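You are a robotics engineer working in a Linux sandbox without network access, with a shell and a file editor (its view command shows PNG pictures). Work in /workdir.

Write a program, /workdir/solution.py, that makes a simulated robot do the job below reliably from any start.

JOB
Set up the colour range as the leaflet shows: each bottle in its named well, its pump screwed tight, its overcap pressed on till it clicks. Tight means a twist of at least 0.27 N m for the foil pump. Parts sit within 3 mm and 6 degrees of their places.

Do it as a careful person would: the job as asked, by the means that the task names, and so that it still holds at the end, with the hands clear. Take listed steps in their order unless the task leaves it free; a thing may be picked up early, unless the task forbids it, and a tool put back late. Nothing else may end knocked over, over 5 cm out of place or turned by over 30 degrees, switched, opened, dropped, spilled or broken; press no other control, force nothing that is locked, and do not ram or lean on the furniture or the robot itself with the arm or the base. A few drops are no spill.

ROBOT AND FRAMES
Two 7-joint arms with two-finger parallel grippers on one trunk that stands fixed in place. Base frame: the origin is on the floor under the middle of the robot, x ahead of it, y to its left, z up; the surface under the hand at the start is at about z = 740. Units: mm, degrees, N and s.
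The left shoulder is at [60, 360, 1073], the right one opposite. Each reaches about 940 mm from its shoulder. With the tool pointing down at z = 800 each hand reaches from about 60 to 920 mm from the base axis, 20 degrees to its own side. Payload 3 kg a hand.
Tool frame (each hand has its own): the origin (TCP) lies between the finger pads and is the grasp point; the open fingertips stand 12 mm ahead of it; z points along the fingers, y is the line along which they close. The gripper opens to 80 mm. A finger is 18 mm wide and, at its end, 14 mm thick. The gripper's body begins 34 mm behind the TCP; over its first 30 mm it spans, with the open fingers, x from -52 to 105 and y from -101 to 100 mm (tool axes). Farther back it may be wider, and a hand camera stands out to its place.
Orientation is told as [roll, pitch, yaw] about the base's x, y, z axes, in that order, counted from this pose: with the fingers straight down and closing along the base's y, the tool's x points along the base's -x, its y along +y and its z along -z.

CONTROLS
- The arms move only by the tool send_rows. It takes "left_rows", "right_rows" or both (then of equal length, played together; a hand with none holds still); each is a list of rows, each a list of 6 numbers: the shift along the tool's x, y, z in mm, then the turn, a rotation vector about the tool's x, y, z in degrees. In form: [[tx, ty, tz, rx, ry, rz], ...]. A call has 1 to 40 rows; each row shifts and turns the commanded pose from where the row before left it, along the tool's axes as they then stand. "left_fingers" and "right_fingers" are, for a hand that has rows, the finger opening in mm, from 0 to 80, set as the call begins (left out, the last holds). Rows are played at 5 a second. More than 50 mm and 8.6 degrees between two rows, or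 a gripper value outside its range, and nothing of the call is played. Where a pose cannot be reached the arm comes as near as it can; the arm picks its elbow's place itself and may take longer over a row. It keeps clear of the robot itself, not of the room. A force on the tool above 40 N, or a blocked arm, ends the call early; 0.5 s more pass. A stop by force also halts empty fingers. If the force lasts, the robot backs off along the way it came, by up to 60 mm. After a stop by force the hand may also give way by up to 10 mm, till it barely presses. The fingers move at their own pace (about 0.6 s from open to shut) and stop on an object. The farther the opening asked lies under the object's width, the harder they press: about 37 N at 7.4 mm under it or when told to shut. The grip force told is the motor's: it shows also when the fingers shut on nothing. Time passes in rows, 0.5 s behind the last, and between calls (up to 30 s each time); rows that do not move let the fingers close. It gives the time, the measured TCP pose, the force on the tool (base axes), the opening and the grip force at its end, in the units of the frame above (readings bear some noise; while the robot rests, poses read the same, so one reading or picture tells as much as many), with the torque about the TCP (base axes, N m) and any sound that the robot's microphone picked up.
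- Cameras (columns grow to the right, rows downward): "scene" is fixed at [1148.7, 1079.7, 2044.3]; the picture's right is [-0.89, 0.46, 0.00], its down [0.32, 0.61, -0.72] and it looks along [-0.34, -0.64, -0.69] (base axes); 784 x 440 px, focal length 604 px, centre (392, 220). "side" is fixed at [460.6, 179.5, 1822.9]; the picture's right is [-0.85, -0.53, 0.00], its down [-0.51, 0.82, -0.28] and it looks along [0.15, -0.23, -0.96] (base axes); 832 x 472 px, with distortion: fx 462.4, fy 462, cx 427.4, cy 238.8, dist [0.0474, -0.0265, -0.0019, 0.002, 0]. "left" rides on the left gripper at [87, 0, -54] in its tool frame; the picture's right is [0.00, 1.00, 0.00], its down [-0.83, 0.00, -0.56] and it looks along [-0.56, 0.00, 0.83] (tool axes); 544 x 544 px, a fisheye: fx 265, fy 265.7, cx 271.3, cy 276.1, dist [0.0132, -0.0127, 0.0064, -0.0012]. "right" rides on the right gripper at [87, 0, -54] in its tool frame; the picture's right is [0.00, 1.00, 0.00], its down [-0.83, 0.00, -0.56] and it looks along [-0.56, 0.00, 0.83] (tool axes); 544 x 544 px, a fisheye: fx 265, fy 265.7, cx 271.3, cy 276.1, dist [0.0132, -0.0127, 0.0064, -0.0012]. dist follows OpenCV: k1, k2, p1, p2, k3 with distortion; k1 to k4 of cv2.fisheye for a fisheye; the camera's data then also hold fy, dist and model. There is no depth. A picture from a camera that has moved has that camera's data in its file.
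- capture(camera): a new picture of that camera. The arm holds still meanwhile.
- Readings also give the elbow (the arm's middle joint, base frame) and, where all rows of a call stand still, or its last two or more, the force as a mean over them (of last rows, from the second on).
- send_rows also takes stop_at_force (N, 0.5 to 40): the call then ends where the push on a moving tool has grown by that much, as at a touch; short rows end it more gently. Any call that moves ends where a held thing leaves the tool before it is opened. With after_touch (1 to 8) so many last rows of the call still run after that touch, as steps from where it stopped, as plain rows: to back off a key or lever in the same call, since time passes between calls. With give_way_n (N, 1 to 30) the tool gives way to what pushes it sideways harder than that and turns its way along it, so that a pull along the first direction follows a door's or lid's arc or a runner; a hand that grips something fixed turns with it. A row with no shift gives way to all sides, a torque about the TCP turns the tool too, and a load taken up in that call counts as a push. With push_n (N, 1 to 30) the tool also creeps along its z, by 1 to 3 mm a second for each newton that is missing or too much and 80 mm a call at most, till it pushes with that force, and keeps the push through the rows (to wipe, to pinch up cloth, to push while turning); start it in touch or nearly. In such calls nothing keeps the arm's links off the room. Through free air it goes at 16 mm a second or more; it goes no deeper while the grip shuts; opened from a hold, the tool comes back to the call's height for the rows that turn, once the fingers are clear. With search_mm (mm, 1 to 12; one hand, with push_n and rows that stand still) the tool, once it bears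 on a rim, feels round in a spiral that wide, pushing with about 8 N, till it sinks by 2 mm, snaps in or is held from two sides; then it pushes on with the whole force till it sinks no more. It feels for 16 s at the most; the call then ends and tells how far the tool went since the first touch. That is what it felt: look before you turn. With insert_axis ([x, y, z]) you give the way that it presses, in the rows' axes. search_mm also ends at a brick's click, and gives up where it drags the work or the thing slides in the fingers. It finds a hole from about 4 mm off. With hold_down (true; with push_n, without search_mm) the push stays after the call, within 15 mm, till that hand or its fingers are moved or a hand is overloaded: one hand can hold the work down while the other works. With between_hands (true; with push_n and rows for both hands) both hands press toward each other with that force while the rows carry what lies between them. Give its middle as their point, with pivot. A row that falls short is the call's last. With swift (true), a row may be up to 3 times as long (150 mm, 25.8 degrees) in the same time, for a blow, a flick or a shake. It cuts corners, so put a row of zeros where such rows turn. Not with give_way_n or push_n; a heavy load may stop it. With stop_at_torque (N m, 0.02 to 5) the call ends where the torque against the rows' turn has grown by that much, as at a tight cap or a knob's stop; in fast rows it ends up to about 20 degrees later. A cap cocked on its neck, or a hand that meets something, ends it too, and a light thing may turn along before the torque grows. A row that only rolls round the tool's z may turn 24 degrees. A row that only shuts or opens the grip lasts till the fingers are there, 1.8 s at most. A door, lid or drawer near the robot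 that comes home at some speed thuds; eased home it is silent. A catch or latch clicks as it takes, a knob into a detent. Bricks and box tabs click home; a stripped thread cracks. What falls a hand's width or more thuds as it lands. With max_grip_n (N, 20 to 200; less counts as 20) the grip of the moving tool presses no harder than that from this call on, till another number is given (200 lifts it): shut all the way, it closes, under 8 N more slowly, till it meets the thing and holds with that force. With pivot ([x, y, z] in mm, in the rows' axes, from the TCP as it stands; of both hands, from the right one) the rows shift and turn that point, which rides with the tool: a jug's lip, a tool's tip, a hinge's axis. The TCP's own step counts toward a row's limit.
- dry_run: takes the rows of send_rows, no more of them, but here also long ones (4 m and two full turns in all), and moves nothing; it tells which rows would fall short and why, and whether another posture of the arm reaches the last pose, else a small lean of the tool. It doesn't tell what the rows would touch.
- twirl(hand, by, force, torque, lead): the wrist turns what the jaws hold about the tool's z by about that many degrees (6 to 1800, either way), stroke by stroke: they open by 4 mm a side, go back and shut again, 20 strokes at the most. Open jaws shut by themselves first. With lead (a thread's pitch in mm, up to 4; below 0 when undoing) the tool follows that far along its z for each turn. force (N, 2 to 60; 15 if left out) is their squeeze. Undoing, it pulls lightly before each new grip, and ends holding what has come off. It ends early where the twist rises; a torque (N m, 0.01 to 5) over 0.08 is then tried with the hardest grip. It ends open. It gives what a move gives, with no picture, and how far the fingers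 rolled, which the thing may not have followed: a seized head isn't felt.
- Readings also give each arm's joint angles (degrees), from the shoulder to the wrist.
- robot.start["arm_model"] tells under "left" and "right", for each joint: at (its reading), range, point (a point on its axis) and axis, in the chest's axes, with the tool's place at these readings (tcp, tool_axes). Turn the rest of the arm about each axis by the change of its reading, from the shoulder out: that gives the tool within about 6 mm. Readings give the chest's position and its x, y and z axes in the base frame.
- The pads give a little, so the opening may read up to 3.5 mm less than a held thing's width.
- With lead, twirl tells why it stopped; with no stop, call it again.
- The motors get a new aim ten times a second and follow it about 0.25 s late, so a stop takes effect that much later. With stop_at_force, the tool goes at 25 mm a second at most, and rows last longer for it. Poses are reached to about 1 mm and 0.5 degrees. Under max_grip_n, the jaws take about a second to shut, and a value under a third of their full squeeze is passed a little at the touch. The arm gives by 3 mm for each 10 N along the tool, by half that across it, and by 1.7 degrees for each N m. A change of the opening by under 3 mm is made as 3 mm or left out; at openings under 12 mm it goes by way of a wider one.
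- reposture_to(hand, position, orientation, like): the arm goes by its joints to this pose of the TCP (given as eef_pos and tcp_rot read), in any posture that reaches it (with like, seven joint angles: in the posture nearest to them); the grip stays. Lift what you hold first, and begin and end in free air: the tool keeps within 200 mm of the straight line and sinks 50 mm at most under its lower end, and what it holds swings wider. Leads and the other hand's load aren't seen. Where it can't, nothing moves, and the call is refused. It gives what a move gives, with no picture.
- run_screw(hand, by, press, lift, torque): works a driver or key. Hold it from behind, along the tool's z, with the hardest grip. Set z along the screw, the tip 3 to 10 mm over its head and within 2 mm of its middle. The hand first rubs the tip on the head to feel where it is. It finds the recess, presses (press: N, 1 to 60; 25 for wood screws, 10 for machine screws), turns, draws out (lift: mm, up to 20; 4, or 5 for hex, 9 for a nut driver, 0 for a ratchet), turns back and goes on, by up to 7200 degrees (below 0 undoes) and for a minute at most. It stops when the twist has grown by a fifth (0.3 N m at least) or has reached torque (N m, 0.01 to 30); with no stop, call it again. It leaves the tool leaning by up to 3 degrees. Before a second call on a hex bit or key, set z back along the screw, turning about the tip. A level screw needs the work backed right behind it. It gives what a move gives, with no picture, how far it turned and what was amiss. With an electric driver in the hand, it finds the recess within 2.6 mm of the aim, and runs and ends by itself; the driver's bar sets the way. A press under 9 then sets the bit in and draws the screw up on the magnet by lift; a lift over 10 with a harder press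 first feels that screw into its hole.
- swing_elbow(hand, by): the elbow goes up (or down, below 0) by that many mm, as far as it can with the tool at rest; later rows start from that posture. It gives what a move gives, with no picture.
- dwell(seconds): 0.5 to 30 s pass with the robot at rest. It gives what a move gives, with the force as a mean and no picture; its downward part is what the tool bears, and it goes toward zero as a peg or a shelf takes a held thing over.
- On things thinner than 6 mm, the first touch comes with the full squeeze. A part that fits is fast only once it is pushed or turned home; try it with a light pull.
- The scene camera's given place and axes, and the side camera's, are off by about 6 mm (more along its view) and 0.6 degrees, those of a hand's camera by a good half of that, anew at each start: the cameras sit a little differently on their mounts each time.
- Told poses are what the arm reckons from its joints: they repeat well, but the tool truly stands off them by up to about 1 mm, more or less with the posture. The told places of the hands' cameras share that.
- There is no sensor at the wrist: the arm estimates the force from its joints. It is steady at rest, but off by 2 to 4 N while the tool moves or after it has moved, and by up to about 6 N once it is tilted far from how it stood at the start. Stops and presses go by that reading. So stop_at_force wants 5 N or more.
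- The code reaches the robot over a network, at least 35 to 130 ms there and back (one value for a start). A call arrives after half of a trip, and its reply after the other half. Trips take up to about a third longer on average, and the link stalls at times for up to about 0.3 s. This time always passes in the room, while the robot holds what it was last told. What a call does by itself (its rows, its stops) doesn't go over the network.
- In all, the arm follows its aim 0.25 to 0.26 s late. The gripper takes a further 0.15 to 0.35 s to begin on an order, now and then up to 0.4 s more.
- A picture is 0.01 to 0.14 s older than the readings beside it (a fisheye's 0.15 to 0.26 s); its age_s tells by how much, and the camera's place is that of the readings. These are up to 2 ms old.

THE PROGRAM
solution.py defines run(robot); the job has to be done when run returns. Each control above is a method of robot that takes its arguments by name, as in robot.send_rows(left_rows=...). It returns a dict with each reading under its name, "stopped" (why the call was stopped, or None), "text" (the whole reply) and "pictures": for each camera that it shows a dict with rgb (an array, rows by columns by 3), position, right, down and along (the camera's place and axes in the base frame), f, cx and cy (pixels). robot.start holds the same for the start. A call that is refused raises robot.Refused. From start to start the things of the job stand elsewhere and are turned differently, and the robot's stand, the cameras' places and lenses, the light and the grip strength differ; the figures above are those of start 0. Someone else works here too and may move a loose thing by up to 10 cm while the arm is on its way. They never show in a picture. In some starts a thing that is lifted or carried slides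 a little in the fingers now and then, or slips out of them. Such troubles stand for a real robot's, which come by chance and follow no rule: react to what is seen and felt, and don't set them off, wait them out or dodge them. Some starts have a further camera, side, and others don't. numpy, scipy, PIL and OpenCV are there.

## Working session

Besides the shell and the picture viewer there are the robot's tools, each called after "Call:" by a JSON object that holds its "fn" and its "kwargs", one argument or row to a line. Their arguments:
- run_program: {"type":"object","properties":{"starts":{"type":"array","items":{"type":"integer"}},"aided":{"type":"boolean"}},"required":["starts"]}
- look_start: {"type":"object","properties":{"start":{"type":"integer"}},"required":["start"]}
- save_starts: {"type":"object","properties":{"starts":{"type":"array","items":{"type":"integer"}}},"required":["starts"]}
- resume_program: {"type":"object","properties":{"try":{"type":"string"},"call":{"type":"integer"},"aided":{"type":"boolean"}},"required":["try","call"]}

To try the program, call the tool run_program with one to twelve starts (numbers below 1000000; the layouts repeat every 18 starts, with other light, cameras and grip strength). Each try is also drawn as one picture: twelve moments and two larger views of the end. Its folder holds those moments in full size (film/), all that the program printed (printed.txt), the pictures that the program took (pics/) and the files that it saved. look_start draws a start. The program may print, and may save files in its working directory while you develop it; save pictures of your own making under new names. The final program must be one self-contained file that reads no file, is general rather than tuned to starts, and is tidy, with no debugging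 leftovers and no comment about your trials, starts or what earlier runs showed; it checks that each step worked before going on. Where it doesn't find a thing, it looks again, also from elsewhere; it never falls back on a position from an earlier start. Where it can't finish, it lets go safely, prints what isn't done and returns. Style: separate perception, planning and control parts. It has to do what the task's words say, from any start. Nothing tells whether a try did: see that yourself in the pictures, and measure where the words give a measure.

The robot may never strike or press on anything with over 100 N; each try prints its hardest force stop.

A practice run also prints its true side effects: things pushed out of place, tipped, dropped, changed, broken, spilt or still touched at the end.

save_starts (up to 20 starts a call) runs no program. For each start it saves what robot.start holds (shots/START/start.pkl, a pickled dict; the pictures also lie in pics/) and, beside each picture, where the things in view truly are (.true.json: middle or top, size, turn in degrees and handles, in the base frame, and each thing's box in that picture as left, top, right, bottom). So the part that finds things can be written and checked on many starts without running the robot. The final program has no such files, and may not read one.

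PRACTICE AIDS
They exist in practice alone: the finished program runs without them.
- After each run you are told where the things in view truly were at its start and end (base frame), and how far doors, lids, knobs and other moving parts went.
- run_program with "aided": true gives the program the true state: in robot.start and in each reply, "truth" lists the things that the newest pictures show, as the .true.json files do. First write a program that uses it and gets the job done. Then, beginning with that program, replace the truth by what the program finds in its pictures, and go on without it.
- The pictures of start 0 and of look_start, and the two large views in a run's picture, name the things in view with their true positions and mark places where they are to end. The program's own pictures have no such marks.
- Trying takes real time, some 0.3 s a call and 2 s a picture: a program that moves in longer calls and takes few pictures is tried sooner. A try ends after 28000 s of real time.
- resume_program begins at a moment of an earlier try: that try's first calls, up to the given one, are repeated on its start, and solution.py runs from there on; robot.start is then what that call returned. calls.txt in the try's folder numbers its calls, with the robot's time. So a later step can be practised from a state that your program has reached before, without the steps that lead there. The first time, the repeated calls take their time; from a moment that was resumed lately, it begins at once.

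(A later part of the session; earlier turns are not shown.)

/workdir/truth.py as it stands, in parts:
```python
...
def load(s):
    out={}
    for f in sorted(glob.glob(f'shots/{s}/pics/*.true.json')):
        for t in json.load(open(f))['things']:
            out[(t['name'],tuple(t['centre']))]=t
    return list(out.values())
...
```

View /workdir/v/a.png

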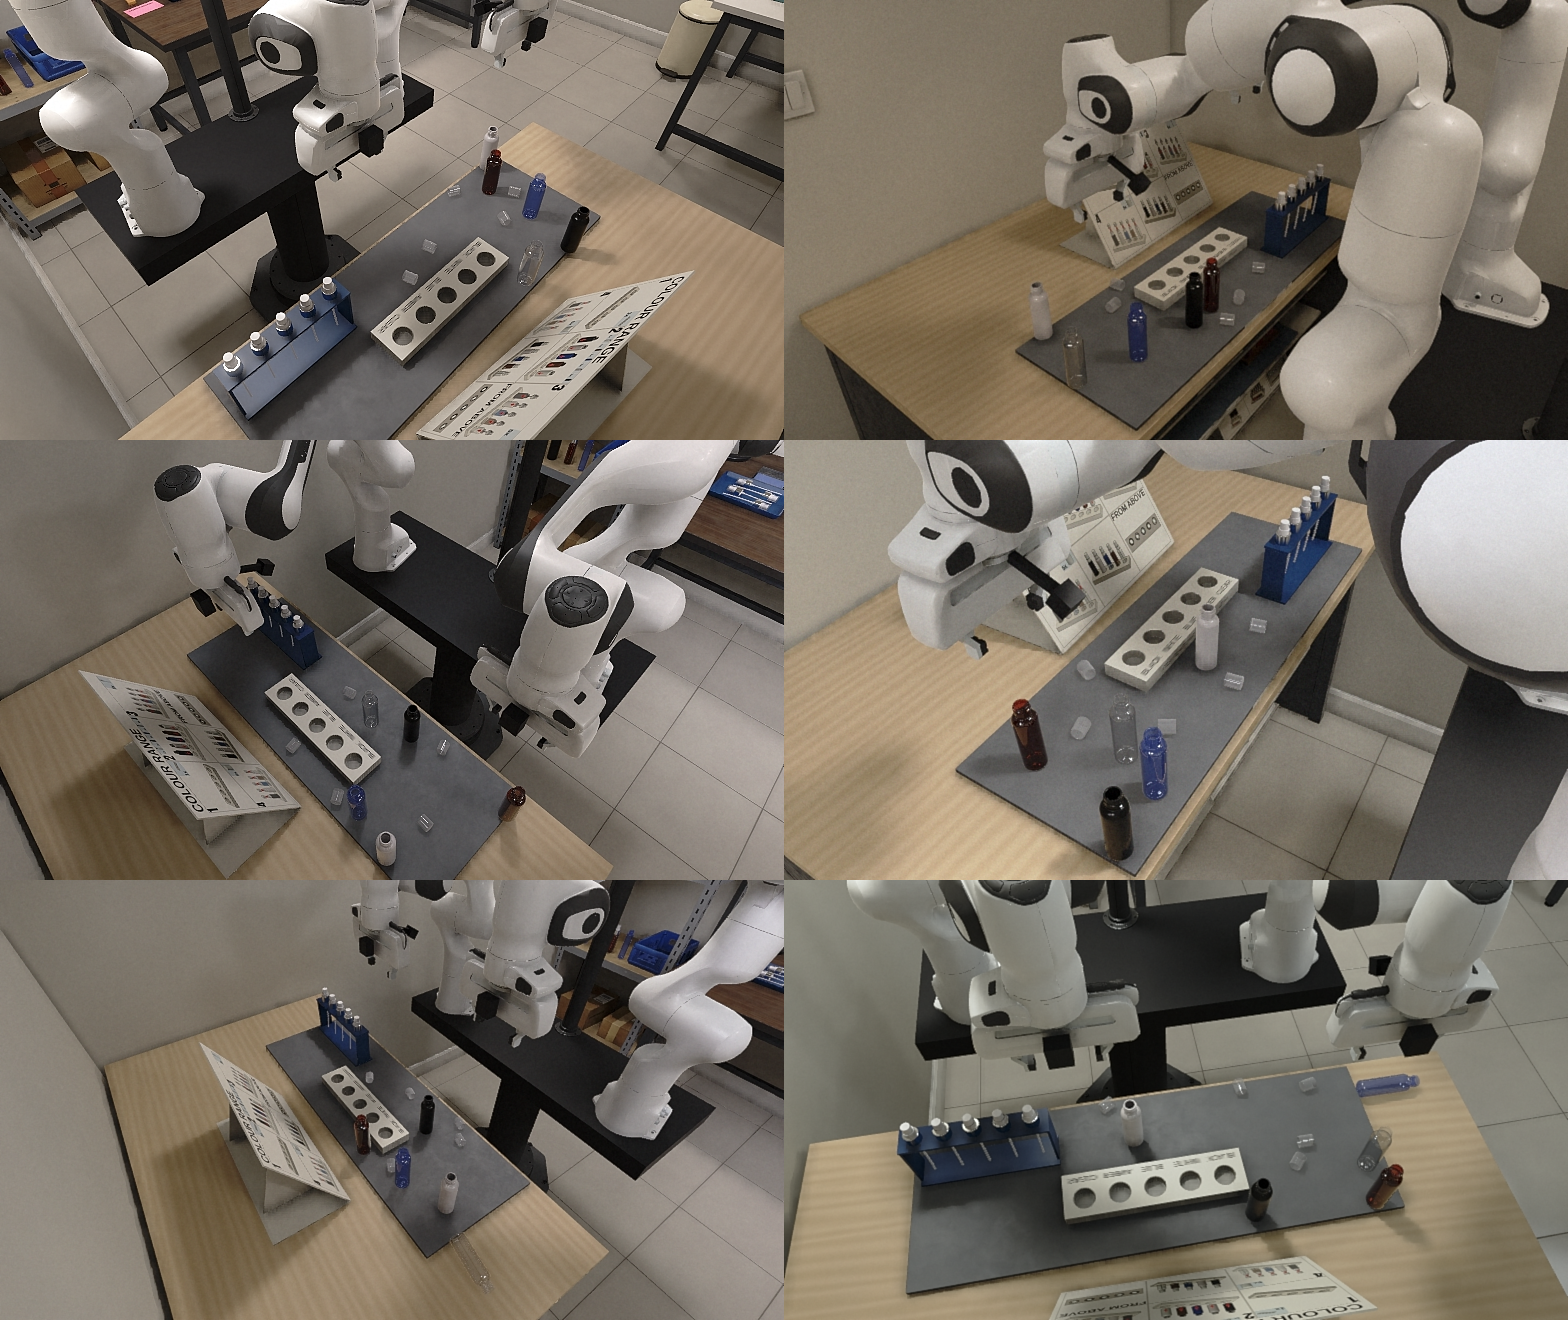

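View /workdir/v/b.png

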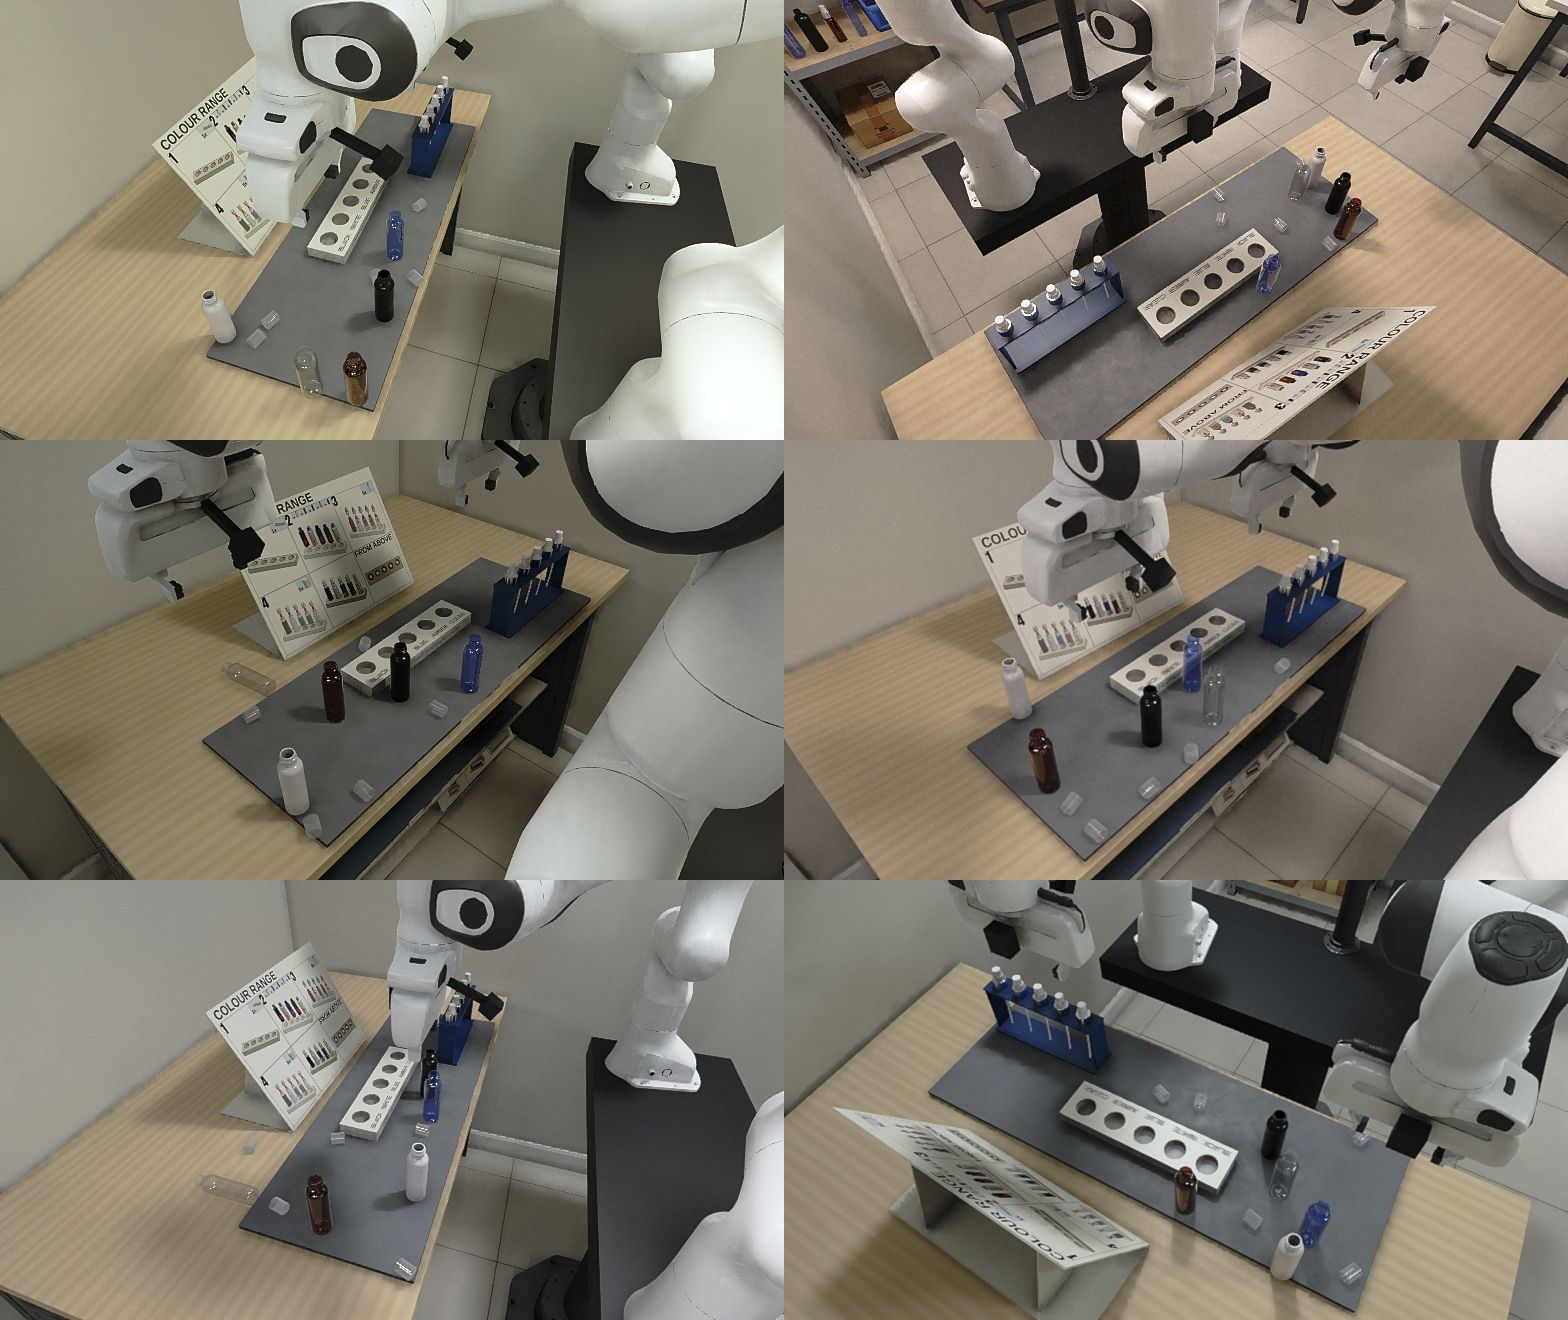

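```bash
cd /workdir; cat > base.py <<'E'
import numpy as np, math, json, pickle
from scipy.spatial.transform import Rotation as Rot
from PIL import Image
R0=np.diag([-1.,1.,-1.])
def rpy2R(rpy): return Rot.from_euler('xyz',rpy,degrees=True).as_matrix()@R0
def R2rpy(R): return Rot.from_matrix(R@R0).as_euler('xyz',degrees=True)
def rows_between(p0,Ra,p1,Rb,step=45.,ang=8.):
    rv=Rot.from_matrix(Ra.T@Rb).as_rotvec()
    n=max(1,int(math.ceil(max(np.linalg.norm(p1-p0)/step,np.degrees(np.linalg.norm(rv))/ang))))
    rows=[];R=Ra
    dR=Rot.from_rotvec(rv/n).as_matrix()
    for i in range(n):
        rows.append([*map(float,R.T@((p1-p0)/n)),*map(float,np.degrees(rv/n))]); R=R@dR
    return rows
class Bot:
    def __init__(s,robot): s.r=robot; s.last=robot.start; s.n=0
    def pose(s,h): return np.array(s.last[h+'_eef_pos'],float),rpy2R(s.last[h+'_tcp_rot'])
    def show(s,h,tag=''):
        l=s.last
        print(tag,h,'t',l['time'],'p',l[h+'_eef_pos'],'r',l[h+'_tcp_rot'],'F',l[h+'_ft_force'],'T',l[h+'_torque'],'w',l[h+'_width'],'g',l[h+'_grip_force'],'q',l[h+'_joint angles'],'stop',l['stopped'])
    def move(s,h,p=None,R=None,fingers=None,step=45.,ang=8.,tag='',**kw):
        p0,Ra=s.pose(h)
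        p=p0 if p is None else np.array(p,float)
        R=Ra if R is None else (rpy2R(R) if np.ndim(R)==1 else R)
        rows=rows_between(p0,Ra,p,R,step,ang)
        while rows:
            a={h+'_rows':rows[:40],**kw}
            if fingers is not None: a[h+'_fingers']=fingers
            s.last=s.r.send_rows(**a); rows=rows[40:]
            if s.last['stopped']: break
        s.show(h,tag)
        return s.last
    def snap(s,cam,name):
        r=s.r.capture(camera=cam); p=r['pictures'][cam]
        Image.fromarray(p['rgb']).save(name+'.png'); pickle.dump(p,open(name+'.pkl','wb'))
        return p
E
cat > ex1.py <<'E'
def run(robot):
    b=Bot(robot)
    print(json.dumps(robot.start.get('truth')))
    r=b.move('right',[500,-400,1150],[0,0,0])
    print(r['text']); print(r.keys(), r['pictures'].keys())
    b.move('left',[850,0,1080],[0,-20,0]); b.snap('left','leaf1')
    b.move('left',[850,80,1020],[0,-20,0]); b.snap('left','leaf2')
    b.move('left',[850,-80,1020],[0,-20,0]); b.snap('left','leaf3')
    b.move('left',[780,0,1000],[0,0,0]); b.snap('left','pl0')
    b.move('left',[740,0,940],[0,20,0]); b.snap('left','pl1')
    b.move('left',[720,0,860],[0,0,0]); b.snap('left','pl2')
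    b.move('left',[720,0,1000],[0,0,0])
    b.move('left',[600,200,1000],[0,0,0]); b.snap('left','bo1')
    b.move('right',[637,-326,1000],[0,0,0]); b.snap('right','pu1')
    b.move('right',[637,-326,940],[0,0,0]); b.snap('right','pu2')
    b.move('right',[550,-326,940],[0,-40,0]);
    b.move('right',[590,-326,900],[0,-50,0]); r=b.snap('right','pu3')
    print(json.dumps(b.last.get('truth')))
E
cat base.py ex1.py > solution.py
```

```text
(no output)
```

Call:
{"fn": "run_program", "kwargs": {
  "starts": [0],
  "aided": true
}}

```text
start 0: the program ran to its end; ended at 24 s after 23 calls; force stops 0; side effects: none; picture: runs/002_start0/film.png
truly, at the start (base frame, mm): display bottle middle [633.0, -92.0, 812.0], turned -48.0 degrees; display bottle middle [827.0, 231.0, 812.0], turned 168.0 degrees; display bottle middle [614.0, 64.0, 812.0], turned 41.0 degrees; display bottle middle [628.0, 195.0, 812.0], turned -173.0 degrees; display bottle middle [726.0, 289.0, 812.0], turned -144.0 degrees; foil pump middle [637.0, -226.0, 829.0], turned -90.0 degrees; pump overcap middle [547.0, 181.0, 761.0], turned 178.0 degrees; foil pump middle [637.0, -276.0, 829.0], turned -90.0 degrees; pump overcap middle [671.0, 78.0, 761.0], turned -53.0 degrees; foil pump middle [637.0, -326.0, 829.0], turned -90.0 degrees; pump overcap middle [742.0, 345.0, 761.0], turned -96.0 degrees; foil pump middle [637.0, -376.0, 829.0], turned -90.0 degrees; pump overcap middle [616.0, -27.0, 761.0], turned -142.0 degrees; foil pump middle [637.0, -426.0, 829.0], turned -90.0 degrees; pump overcap middle [788.0, 163.0, 761.0], turned -150.0 degrees; second foil pump head middle [637.0, -276.0, 901.0], slid to -0.0 (shut 0.0, open 5.0)
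truly, at the end (base frame, mm): display bottle middle [633.0, -92.0, 812.0], turned -48.0 degrees; display bottle middle [827.0, 231.0, 812.0], turned 168.0 degrees; display bottle middle [614.0, 64.0, 812.0], turned 41.0 degrees; display bottle middle [628.0, 195.0, 812.0], turned -173.0 degrees; display bottle middle [726.0, 289.0, 812.0], turned -144.0 degrees; foil pump middle [637.0, -226.0, 829.0], turned -90.0 degrees; pump overcap middle [547.0, 181.0, 761.0], turned 178.0 degrees; foil pump middle [637.0, -276.0, 829.0], turned -90.0 degrees; pump overcap middle [671.0, 78.0, 761.0], turned -53.0 degrees; foil pump middle [637.0, -326.0, 829.0], turned -90.0 degrees; pump overcap middle [742.0, 345.0, 761.0], turned -96.0 degrees; foil pump middle [637.0, -376.0, 829.0], turned -90.0 degrees; pump overcap middle [616.0, -27.0, 761.0], turned -142.0 degrees; foil pump middle [637.0, -426.0, 829.0], turned -90.0 degrees; pump overcap middle [788.0, 163.0, 761.0], turned -150.0 degrees; third foil pump head middle [637.0, -326.0, 901.0], slid to -0.0 (shut 0.0, open 5.0)
truly, parts that move: second foil pump head slides from 0 (shut) to 5 (open) mm: -0 at the start, -0 to -0 on the way, -0 at the end; fourth foil pump head slides from 0 (shut) to 5 (open) mm: -0 at the start, -0 to -0 on the way, -0 at the end; third foil pump head slides from 0 (shut) to 5 (open) mm: -0 at the start, -0 to -0 on the way, -0 at the end
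t 23.9 p [590.2, -326.9, 900.1] r [0.3, -49.7, -0.1] F [2.0, -0.1, -0.5] T [0.2, 0.12, 0.08] w 80.0 g 0.0 q [91.2, 54.3, -76.1, 140.7, 143.0, 32.1, -93.6] stop None
[{"name": "display bottle", "centre": [633.0, -92.0, 812.0], "size": [38.0, 38.0, 125.0], "yaw": -48.0, "tilt": 0, "foot_top_z": [750.0, 875.0]}, {"name": "display bottle", "centre": [827.0, 231.0, 812.0], "size": [38.0, 38.0, 125.0], "yaw": 168.0, "tilt": 0, "foot_top_z": [750.0, 875.0]}, {"name": "display bottle", "centre": [614.0, 64.0, 812.0], "size": [38.0, 38.0, 125.0], "yaw": 41.0, "tilt": 0, "foot_top_z": [750.0, 875.0]}, {"name": "display bottle", "centre": [628.0, 195.0, 812.0], "size": [38.0, 38.0, 125.0], "yaw": -173.0, "tilt": 0, "foot_top_z": [750.0, 875.0]}, {"name": "display bottle", "centre": [726.0, 289.0, 812.0], "size": [38.0, 38.0, 125.0], "yaw": -144.0, "tilt": 0, "foot_top_z": [750.0, 875.0]}, {"name": "foil pump", "centre": [637.0, -226.0, 829.0], "size": [27.0, 27.0, 132.0], "yaw": -90.0, "tilt": 0, "foot_top_z": [763.0, 895.0]}, {"name": "pump overcap", "centre": [547.0, 181.0, 761.0], "size": [23.0, 23.0, 28.0], "yaw": 178.0, "tilt": 89, "foot_top_z": [750.0, 773.0]}, {"name": "foil pump", "centre": [637.0, -276.0, 829.0], "size": [27.0, 27.0, 132.0], "yaw": -90.0, "tilt": 0, "foot_top_z": [763.0, 895.0]}, {"name": "pump overcap", "centre": [671.0, 78.0, 761.0], "size": [23.0, 23.0, 28.0], "yaw": -53.0, "tilt": 90, "foot_top_z": [750.0, 773.0]}, {"name": "foil pump", "centre": [637.0, -326.0, 829.0], "size": [27.0, 27.0, 132.0], "yaw": -90.0, "tilt": 0, "foot_top_z": [763.0, 895.0]}, {"name": "pump overcap", "centre": [742.0, 345.0, 761.0], "size": [23.0, 23.0, 28.0], "yaw": -96.0, "tilt": 90, "foot_top_z": [750.0, 773.0]}, {"name": "foil pump", "centre": [637.0, -376.0, 829.0], "size":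 [27.0, 27.0, 132.0], "yaw": -90.0, "tilt": 0, "foot_top_z": [763.0, 895.0]}, {"name": "pump overcap", "centre": [616.0, -27.0, 761.0], "size": [23.0, 23.0, 28.0], "yaw": -142.0, "tilt": 90, "foot_top_z": [750.0, 773.0]}, {"name": "foil pump", "centre": [637.0, -426.0, 829.0], "size": [27.0, 27.0, 132.0], "yaw": -90.0, "tilt": 0, "foot_top_z": [763.0, 895.0]}, {"name": "pump overcap", "centre": [788.0, 163.0, 761.0], "size": [23.0, 23.0, 28.0], "yaw": -150.0, "tilt": 90, "foot_top_z": [750.0, 773.0]}, {"name": "third foil pump head", "centre": [637.0, -326.0, 901.0], "handles": [[637.0, -326.0, 909.0]], "moves": "slides", "axis": [0.0, 0.0, -1.0], "now": -0.0, "shut_open": [0.0, 5.0]}]
```

```bash
cd /workdir; ls runs/002_start0 runs/002_start0/*/; cut -c1-400 runs/002_start0/printed.txt; cat runs/002_start0/calls.txt | cut -c1-200
```

```text
runs/002_start0:
bo1.pkl
bo1.png
calls.txt
film
film.png
leaf1.pkl
leaf1.png
leaf2.pkl
leaf2.png
leaf3.pkl
leaf3.png
pics
pl0.pkl
pl0.png
pl1.pkl
pl1.png
pl2.pkl
pl2.png
printed.txt
pu1.pkl
pu1.png
pu2.pkl
pu2.png
pu3.pkl
pu3.png
solution.py

runs/002_start0/film/:
00_0s.png
01_0s.png
02_6s.png
03_6s.png
04_11s.png
05_11s.png
06_17s.png
07_17s.png
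08_23s.png
09_23s.png
10_24s.png
11_24s.png

runs/002_start0/pics/:
000_left.json
000_left.png
000_right.json
000_right.png
000_scene.json
000_scene.png
000_side.json
000_side.png
003_left.json
003_left.png
006_left.json
006_left.png
008_left.json
008_left.png
010_left.json
010_left.png
012_left.json
012_left.png
015_left.json
015_left.png
018_left.json
018_left.png
021_right.json
021_right.png
023_right.json
023_right.png
027_right.json
027_right.png
[{"name": "display bottle", "centre": [633.0, -92.0, 812.0], "size": [38.0, 38.0, 125.0], "yaw": -48.0, "tilt": 0, "foot_top_z": [750.0, 875.0]}, {"name": "display bottle", "centre": [827.0, 231.0, 812.0], "size": [38.0, 38.0, 125.0], "yaw": 168.0, "tilt": 0, "foot_top_z": [750.0, 875.0]}, {"name": "display bottle", "centre": [614.0, 64.0, 812.0], "size": [38.0, 38.0, 125.0], "yaw": 41.0, "tilt": 
 right t 1.4 p [499.5, -400.2, 1150.0] r [0.1, -0.2, 0.2] F [1.0, 0.3, 1.3] T [-0.04, 0.12, 0.22] w 80.0 g 0.1 q [-0.6, -21.4, -4.1, 129.4, -1.4, 71.8, -4.2] stop None
time: 1.4
left_eef_pos: [506.2, 161.8, 1114.2]
left_tcp_rot: [0.0, 0.0, 0.0]
left_ft_force: [0.9, 0.2, -1.1]
left_torque: [-0.04, 0.14, 0.05]
left_width: 80.0
left_grip_force: 0.1
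left_joint angles: [17.4, -12.0, 6.2, 125.5, 1.4, 66.5, 22.9]
left_elbow: [71.0, 346.9, 1398.9]
right_eef_pos: [499.5, -400.2, 1150.0]
right_tcp_rot: [0.1, -0.2, 0.2]
right_ft_force: [1.0, 0.3, 1.3]
right_torque: [-0.04, 0.12, 0.22]
right_width: 80.0
right_grip_force: 0.1
right_joint angles: [-0.6, -21.4, -4.1, 129.4, -1.4, 71.8, -4.2]
right_elbow: [21.1, -365.2, 1396.9]
right joints allow a turn about the tool's z of: [130.0, -260.0]
chest position: [0.3, 0.1, 1073.2]
chest axes: [[1.0, -0.0001, -0.0002], [0.0001, 1.0, -0.0001], [0.0002, 0.0001, 1.0]]
dict_keys(['stopped', 'text', 'time', 'left_eef_pos', 'left_tcp_rot', 'left_ft_force', 'left_torque', 'left_width', 'left_grip_force', 'left_joint angles', 'left_elbow', 'right_eef_pos', 'right_tcp_rot', 'right_ft_force', 'right_torque', 'right_width', 'right_grip_force', 'right_joint angles', 'right_elbow', "right joints allow a turn about the tool's z of", 'chest position', 'chest axes', 'truth'
 left t 4.0 p [824.3, 11.5, 1081.8] r [-0.1, -18.4, 0.3] F [-0.3, -2.3, 0.9] T [0.12, 0.0, 0.2] w 80.0 g 0.0 q [25.0, 60.2, 4.1, 27.9, -12.0, 75.5, 28.2] stop None
 left t 5.5 p [850.7, 80.2, 1021.5] r [-0.2, -20.1, 0.0] F [0.3, -0.7, 3.5] T [0.01, 0.28, 0.1] w 80.0 g 0.1 q [17.5, 50.8, 5.8, 54.6, -13.5, 56.4, 26.0] stop None
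 left t 7.0 p [848.6, 20.6, 1019.6] r [-0.1, -20.1, -0.1] F [-0.8, -0.5, 0.9] T [-0.02, -0.04, 0.13] w 80.0 g 0.0 q [23.4, 64.6, 4.8, 29.9, -13.6, 67.6, 27.9] stop None
 left t 8.1 p [823.5, 14.4, 1012.9] r [0.1, -13.5, -0.1] F [-1.0, 1.6, 1.9] T [-0.09, -0.01, 0.02] w 80.0 g 0.0 q [24.6, 66.7, 4.1, 24.6, -9.9, 76.7, 27.0] stop None
 left t 9.1 p [814.2, 15.3, 1006.4] r [0.0, -10.5, -0.1] F [0.0, -0.3, -0.1] T [0.12, -0.11, 0.02] w 80.0 g 0.1 q [24.7, 63.9, 2.8, 29.7, -7.3, 77.0, 26.7] stop None
 left t 10.9 p [719.0, -0.4, 859.8] r [0.0, 0.1, 0.1] F [-1.4, -0.8, 0.3] T [0.09, -0.09, 0.0] w 80.0 g 0.1 q [27.2, 51.0, 2.2, 72.3, -2.0, 56.9, 29.7] stop None
 left t 12.5 p [720.5, 0.1, 999.9] r [0.0, 0.2, 0.1] F [0.7, 0.9, -1.0] T [-0.02, 0.03, 0.04] w 80.0 g 0.0 q [27.0, 42.5, 2.5, 65.9, -1.7, 71.8, 29.4] stop None
 left t 14.3 p [599.9, 200.2, 999.5] r [-0.2, -0.2, 0.0] F [-0.6, -1.6, 0.4] T [0.15, -0.1, 0.14] w 80.0 g 0.0 q [16.9, 7.0, -0.5, 120.9, 0.3, 51.9, 16.2] stop None
 right t 16.9 p [636.8, -326.2, 999.8] r [0.0, -0.1, 0.1] F [-0.5, 0.6, 0.5] T [-0.01, 0.04, 0.19] w 80.0 g 0.1 q [3.1, 9.4, 0.2, 117.5, 0.0, 53.0, 3.3] stop None
 right t 18.8 p [636.5, -325.9, 939.8] r [0.0, 0.2, -0.3] F [-0.8, 0.2, -0.3] T [-0.08, 0.02, 0.2] w 80.0 g 0.1 q [3.2, 14.5, 0.2, 120.1, -0.1, 45.6, 3.7] stop None
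 right t 22.9 p [550.5, -325.5, 939.4] r [-0.2, -40.3, 0.2] F [0.6, 0.8, 0.8] T [0.05, 0.22, 0.05] w 80.0 g 0.1 q [101.5, 39.1, -85.5, 146.1, 117.6, 21.8, -81.4] stop None
 right t 23.9 p [590.2, -326.9, 900.1] r [0.3, -49.7, -0.1] F [2.0, -0.1, -0.5] T [0.2, 0.12, 0.08] w 80.0 g 0.0 q [91.2, 54.3, -76.1, 140.7, 143.0, 32.1, -93.6] stop None
[{"name": "display bottle", "centre": [633.0, -92.0, 812.0], "size": [38.0, 38.0, 125.0], "yaw": -48.0, "tilt": 0, "foot_top_z": [750.0, 875.0]}, {"name": "display bottle", "centre": [827.0, 231.0, 812.0], "size": [38.0, 38.0, 125.0], "yaw": 168.0, "tilt": 0, "foot_top_z": [750.0, 875.0]}, {"name": "display bottle", "centre": [614.0, 64.0, 812.0], "size": [38.0, 38.0, 125.0], "yaw": 41.0, "tilt": 
1 1.4 s send_rows
2 4.0 s send_rows
3 4.1 s capture
4 5.5 s send_rows
5 5.5 s capture
6 7.0 s send_rows
7 7.0 s capture
8 8.1 s send_rows
9 8.2 s capture
10 9.1 s send_rows
11 9.2 s capture
12 10.9 s send_rows
13 11.0 s capture
14 12.5 s send_rows
15 14.3 s send_rows
16 14.4 s capture
17 16.9 s send_rows
18 16.9 s capture
19 18.8 s send_rows
20 18.9 s capture
21 22.9 s send_rows
22 23.9 s send_rows
23 24.0 s capture
```

```bash
cd /workdir; cat > mont.py <<'E'
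import sys
from PIL import Image
def mont(files,out,cols=3,scale=1.0,crop=None):
    ims=[Image.open(f).convert('RGB') for f in files]
    if crop: ims=[i.crop(crop) for i in ims]
    if scale!=1: ims=[i.resize((int(i.width*scale),int(i.height*scale)),Image.BICUBIC) for i in ims]
    W=max(i.width for i in ims);H=max(i.height for i in ims)
    o=Image.new('RGB',(W*min(cols,len(ims)),H*((len(ims)+cols-1)//cols)))
    for k,i in enumerate(ims): o.paste(i,((k%cols)*W,(k//cols)*H))
    o.save(out)
if __name__=='__main__':
    import argparse
    a=argparse.ArgumentParser();a.add_argument('f',nargs='+');a.add_argument('-o',default='v/a.png');a.add_argument('-c',type=int,default=3);a.add_argument('-s',type=float,default=1);a.add_argument('-k',default=None)
    a=a.parse_args(); mont(a.f,a.o,a.c,a.s,tuple(map(int,a.k.split(','))) if a.k else None)
E
cd runs/002_start0; python3 ../../mont.py leaf1.png leaf2.png leaf3.png pl0.png pl2.png bo1.png pu1.png pu2.png pu3.png -o ../../v/a.png
```

```text
(no output)
```

View /workdir/v/a.png

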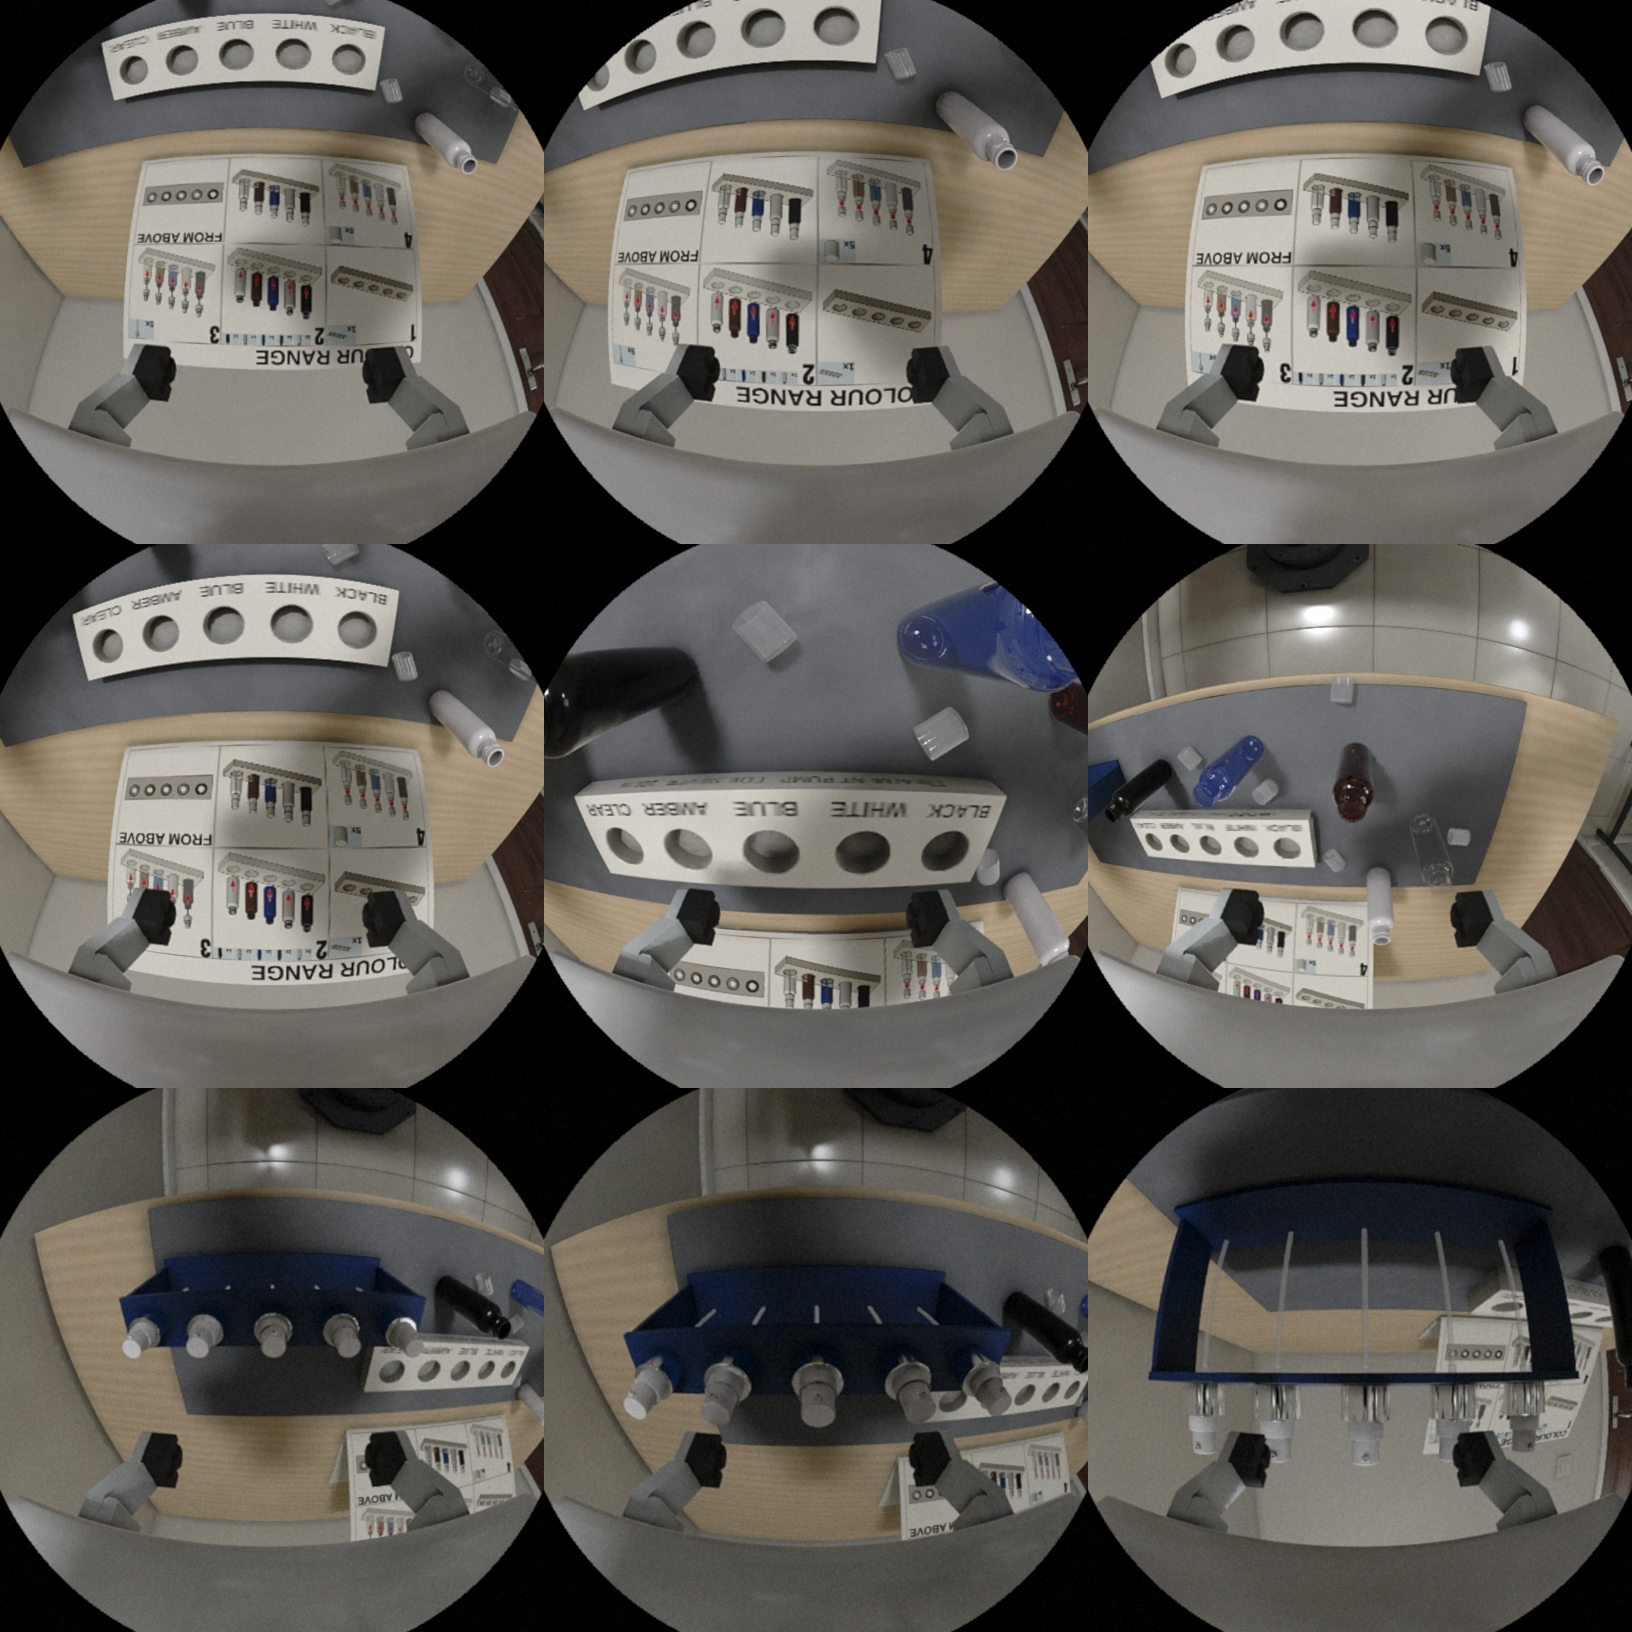

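```bash
cd /workdir; python3 - <<'E'
from PIL import Image
d='runs/002_start0/'
a=Image.open(d+'leaf3.png').crop((90,145,450,420)).rotate(180).resize((1260,962),Image.LANCZOS)
b=Image.open(d+'pu3.png').crop((150,270,400,400)).rotate(180).resize((1000,520),Image.LANCZOS)
c=Image.open(d+'pl2.png').crop((170,40,290,130)).resize((480,360),Image.LANCZOS)
e=Image.open(d+'pl2.png').crop((340,145,460,235)).resize((480,360),Image.LANCZOS)
o=Image.new('RGB',(1500,1490));o.paste(a,(0,0));o.paste(b,(0,965));o.paste(c,(1010,770));o.paste(e,(1010,1130));o.save('v/a.png')
E
```

```text
(no output)
```

View /workdir/v/a.png

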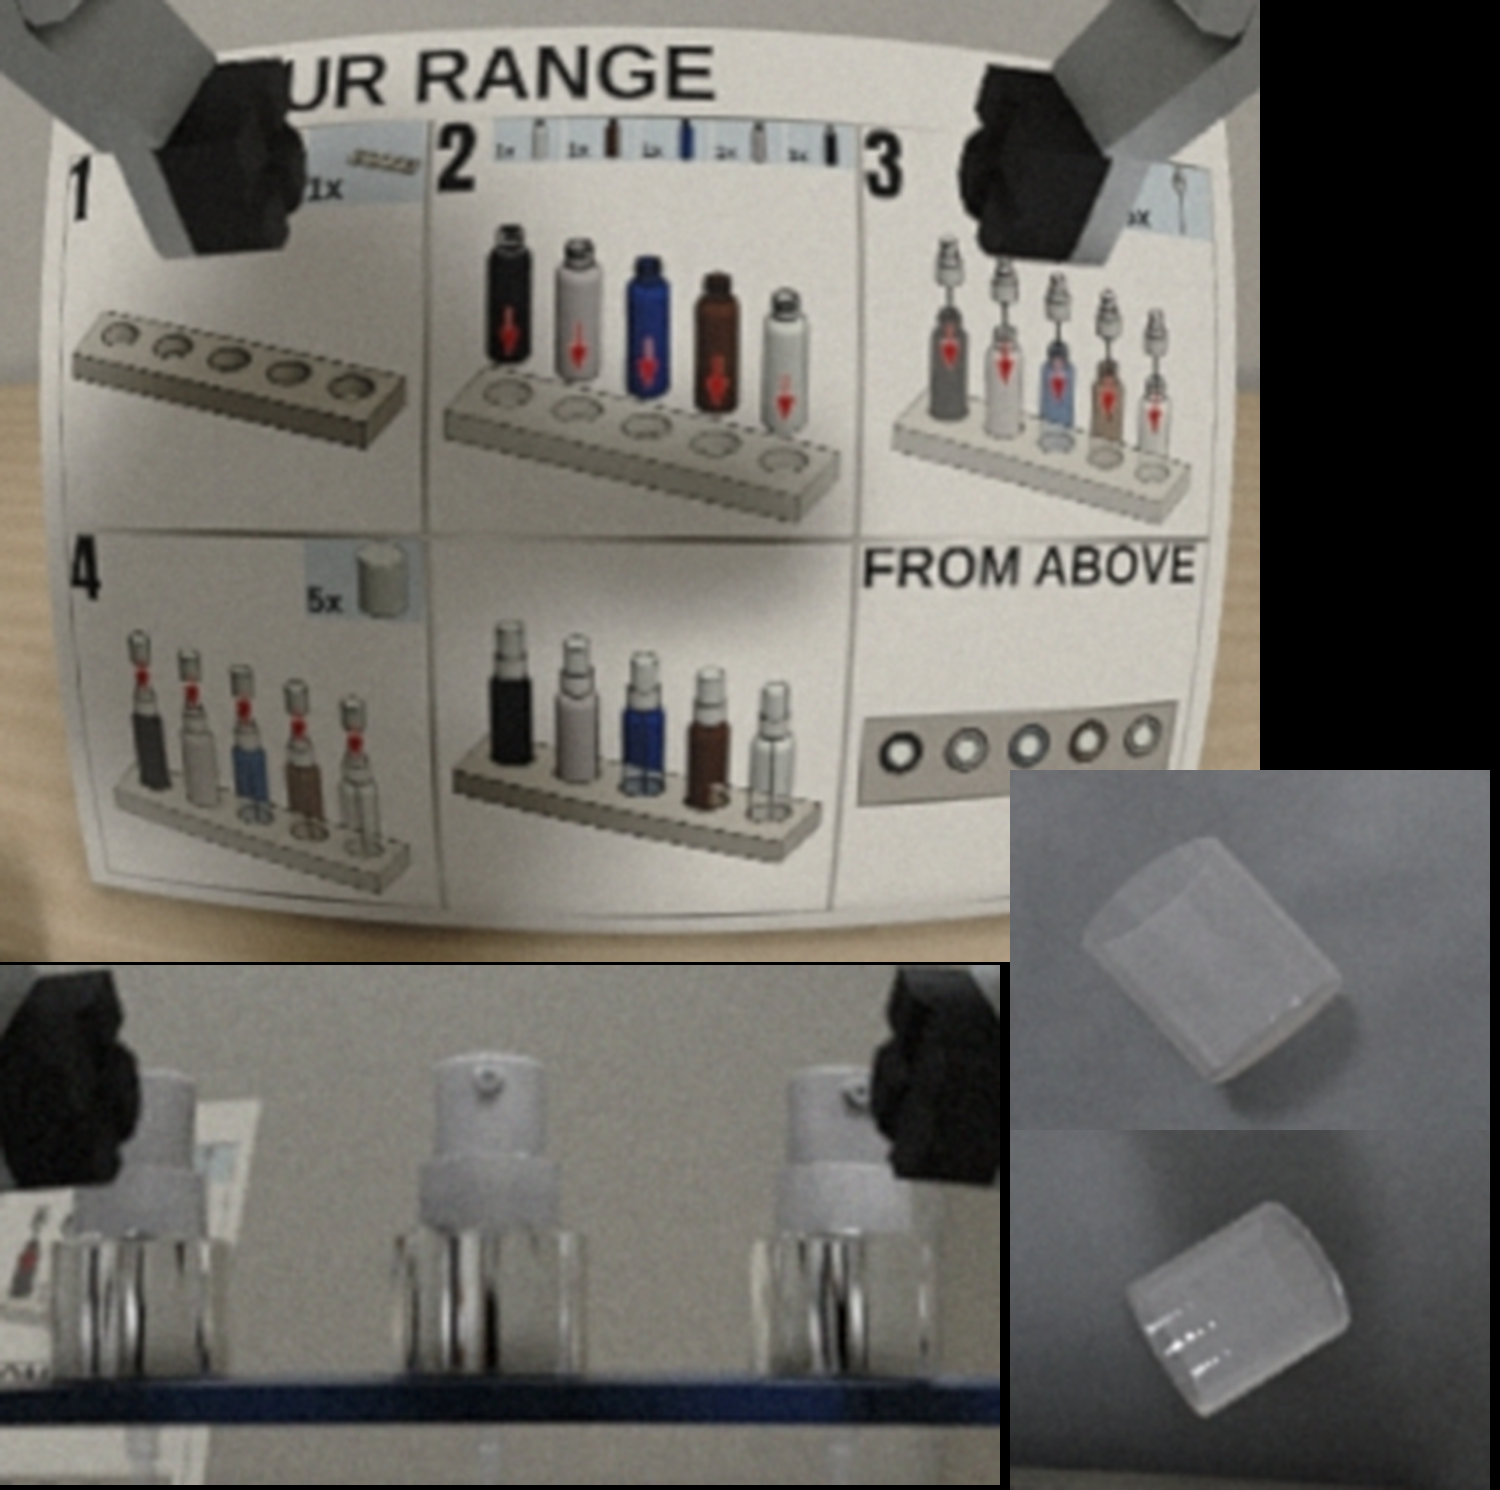

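```bash
cd /workdir; cat > cam.py <<'E'
import numpy as np, cv2, pickle, json
from PIL import Image
def loadpic(path):
    if path.endswith('.pkl'): return pickle.load(open(path,'rb'))
    p=json.load(open(path[:-4]+'.json')); p['rgb']=np.array(Image.open(path).convert('RGB')); return p
class Cam:
    def __init__(s,p):
        s.rgb=p['rgb']; s.pos=np.array(p['position'],float)
        R=np.array([p['right'],p['down'],p['along']],float).T
        u,_,vt=np.linalg.svd(R); s.R=u@vt
        s.fx=p['f']; s.fy=p.get('fy',p['f']); s.cx=p['cx']; s.cy=p['cy']; s.model=p.get('model'); s.k=np.array(p.get('dist',[0]*5),float)
    def proj(s,P):
        q=(np.asarray(P,float)-s.pos)@s.R
        x,y,z=q[...,0],q[...,1],q[...,2]
        if s.model=='fisheye':
            r=np.hypot(x,y)+1e-12; t=np.arctan2(r,z); t2=t*t; k=s.k
            d=t*(1+t2*(k[0]+t2*(k[1]+t2*(k[2]+t2*k[3]))))/r
            a,b=x*d,y*d
        else:
            a,b=x/z,y/z
            if s.model=='radial':
                k=s.k; r2=a*a+b*b; f=1+r2*(k[0]+r2*(k[1]+r2*k[4]))
                a,b=a*f+2*k[2]*a*b+k[3]*(r2+2*a*a), b*f+k[2]*(r2+2*b*b)+2*k[3]*a*b
        return np.stack([a*s.fx+s.cx,b*s.fy+s.cy],-1)
    def ray(s,uv):
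        uv=np.asarray(uv,float); a=(uv[...,0]-s.cx)/s.fx; b=(uv[...,1]-s.cy)/s.fy
        if s.model=='fisheye':
            d=np.hypot(a,b)+1e-12; t=d.copy(); k=s.k
            for _ in range(6):
                t2=t*t; t=d/(1+t2*(k[0]+t2*(k[1]+t2*(k[2]+t2*k[3]))))
            q=np.stack([a/d*np.sin(t),b/d*np.sin(t),np.cos(t)],-1)
        else:
            q=np.stack([a,b,np.ones_like(a)],-1); q/=np.linalg.norm(q,axis=-1,keepdims=True)
        return q@s.R.T
    def hit(s,uv,z):
        r=s.ray(uv); return s.pos+r*((z-s.pos[2])/r[...,2])[...,None]
    def ortho(s,x0,x1,y0,y1,z,res=1.0):
        # rows: x decreasing ; cols: y decreasing (as robot sees)
        X,Y=np.meshgrid(np.arange(x1,x0,-res),np.arange(y1,y0,-res),indexing='ij')
        uv=s.proj(np.stack([X,Y,np.full_like(X,z)],-1)).astype(np.float32)
        return cv2.remap(s.rgb,uv[...,0],uv[...,1],cv2.INTER_CUBIC)
def triang(cams,uvs):
    A=np.zeros((3,3));b=np.zeros(3)
    for c,uv in zip(cams,uvs):
        r=c.ray(np.array(uv,float)); M=np.eye(3)-np.outer(r,r); A+=M; b+=M@c.pos
    P=np.linalg.solve(A,b); return P,[np.round(c.proj(P)-uv,1) for c,uv in zip(cams,uvs)]
E
python3 - <<'E'
from cam import *
d='runs/002_start0/'
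a=Cam(loadpic(d+'pl0.pkl')); b=Cam(loadpic(d+'pl2.pkl'))
for ua,ub in [((73,69),(32,252)),((399,47),(462,251)),((389,122),(424,339)),((88,137),(75,333))]:
    print(triang([a,b],[ua,ub]))
im=np.vstack([c.ortho(680,800,-170,170,774,0.25) for c in (a,b)])
Image.fromarray(im).save('v/a.png')
# labels in all starts from the side camera / scene
E
```

```text
(array([ 700.08417225, -189.41300969,  777.89333715]), [array([-0.1, -0. ]), array([0.1, 0. ])])
(array([703.20197678, 135.72266982, 775.02465132]), [array([-0.3,  0.1]), array([ 0.4, -0.2])])
(array([785.52451122, 132.94383762, 780.17028321]), [array([-2.2,  0.5]), array([ 2.7, -0.6])])
(array([ 784.88985089, -186.16284444,  780.34667128]), [array([2.9, 0.3]), array([-3.4, -0.3])])
```

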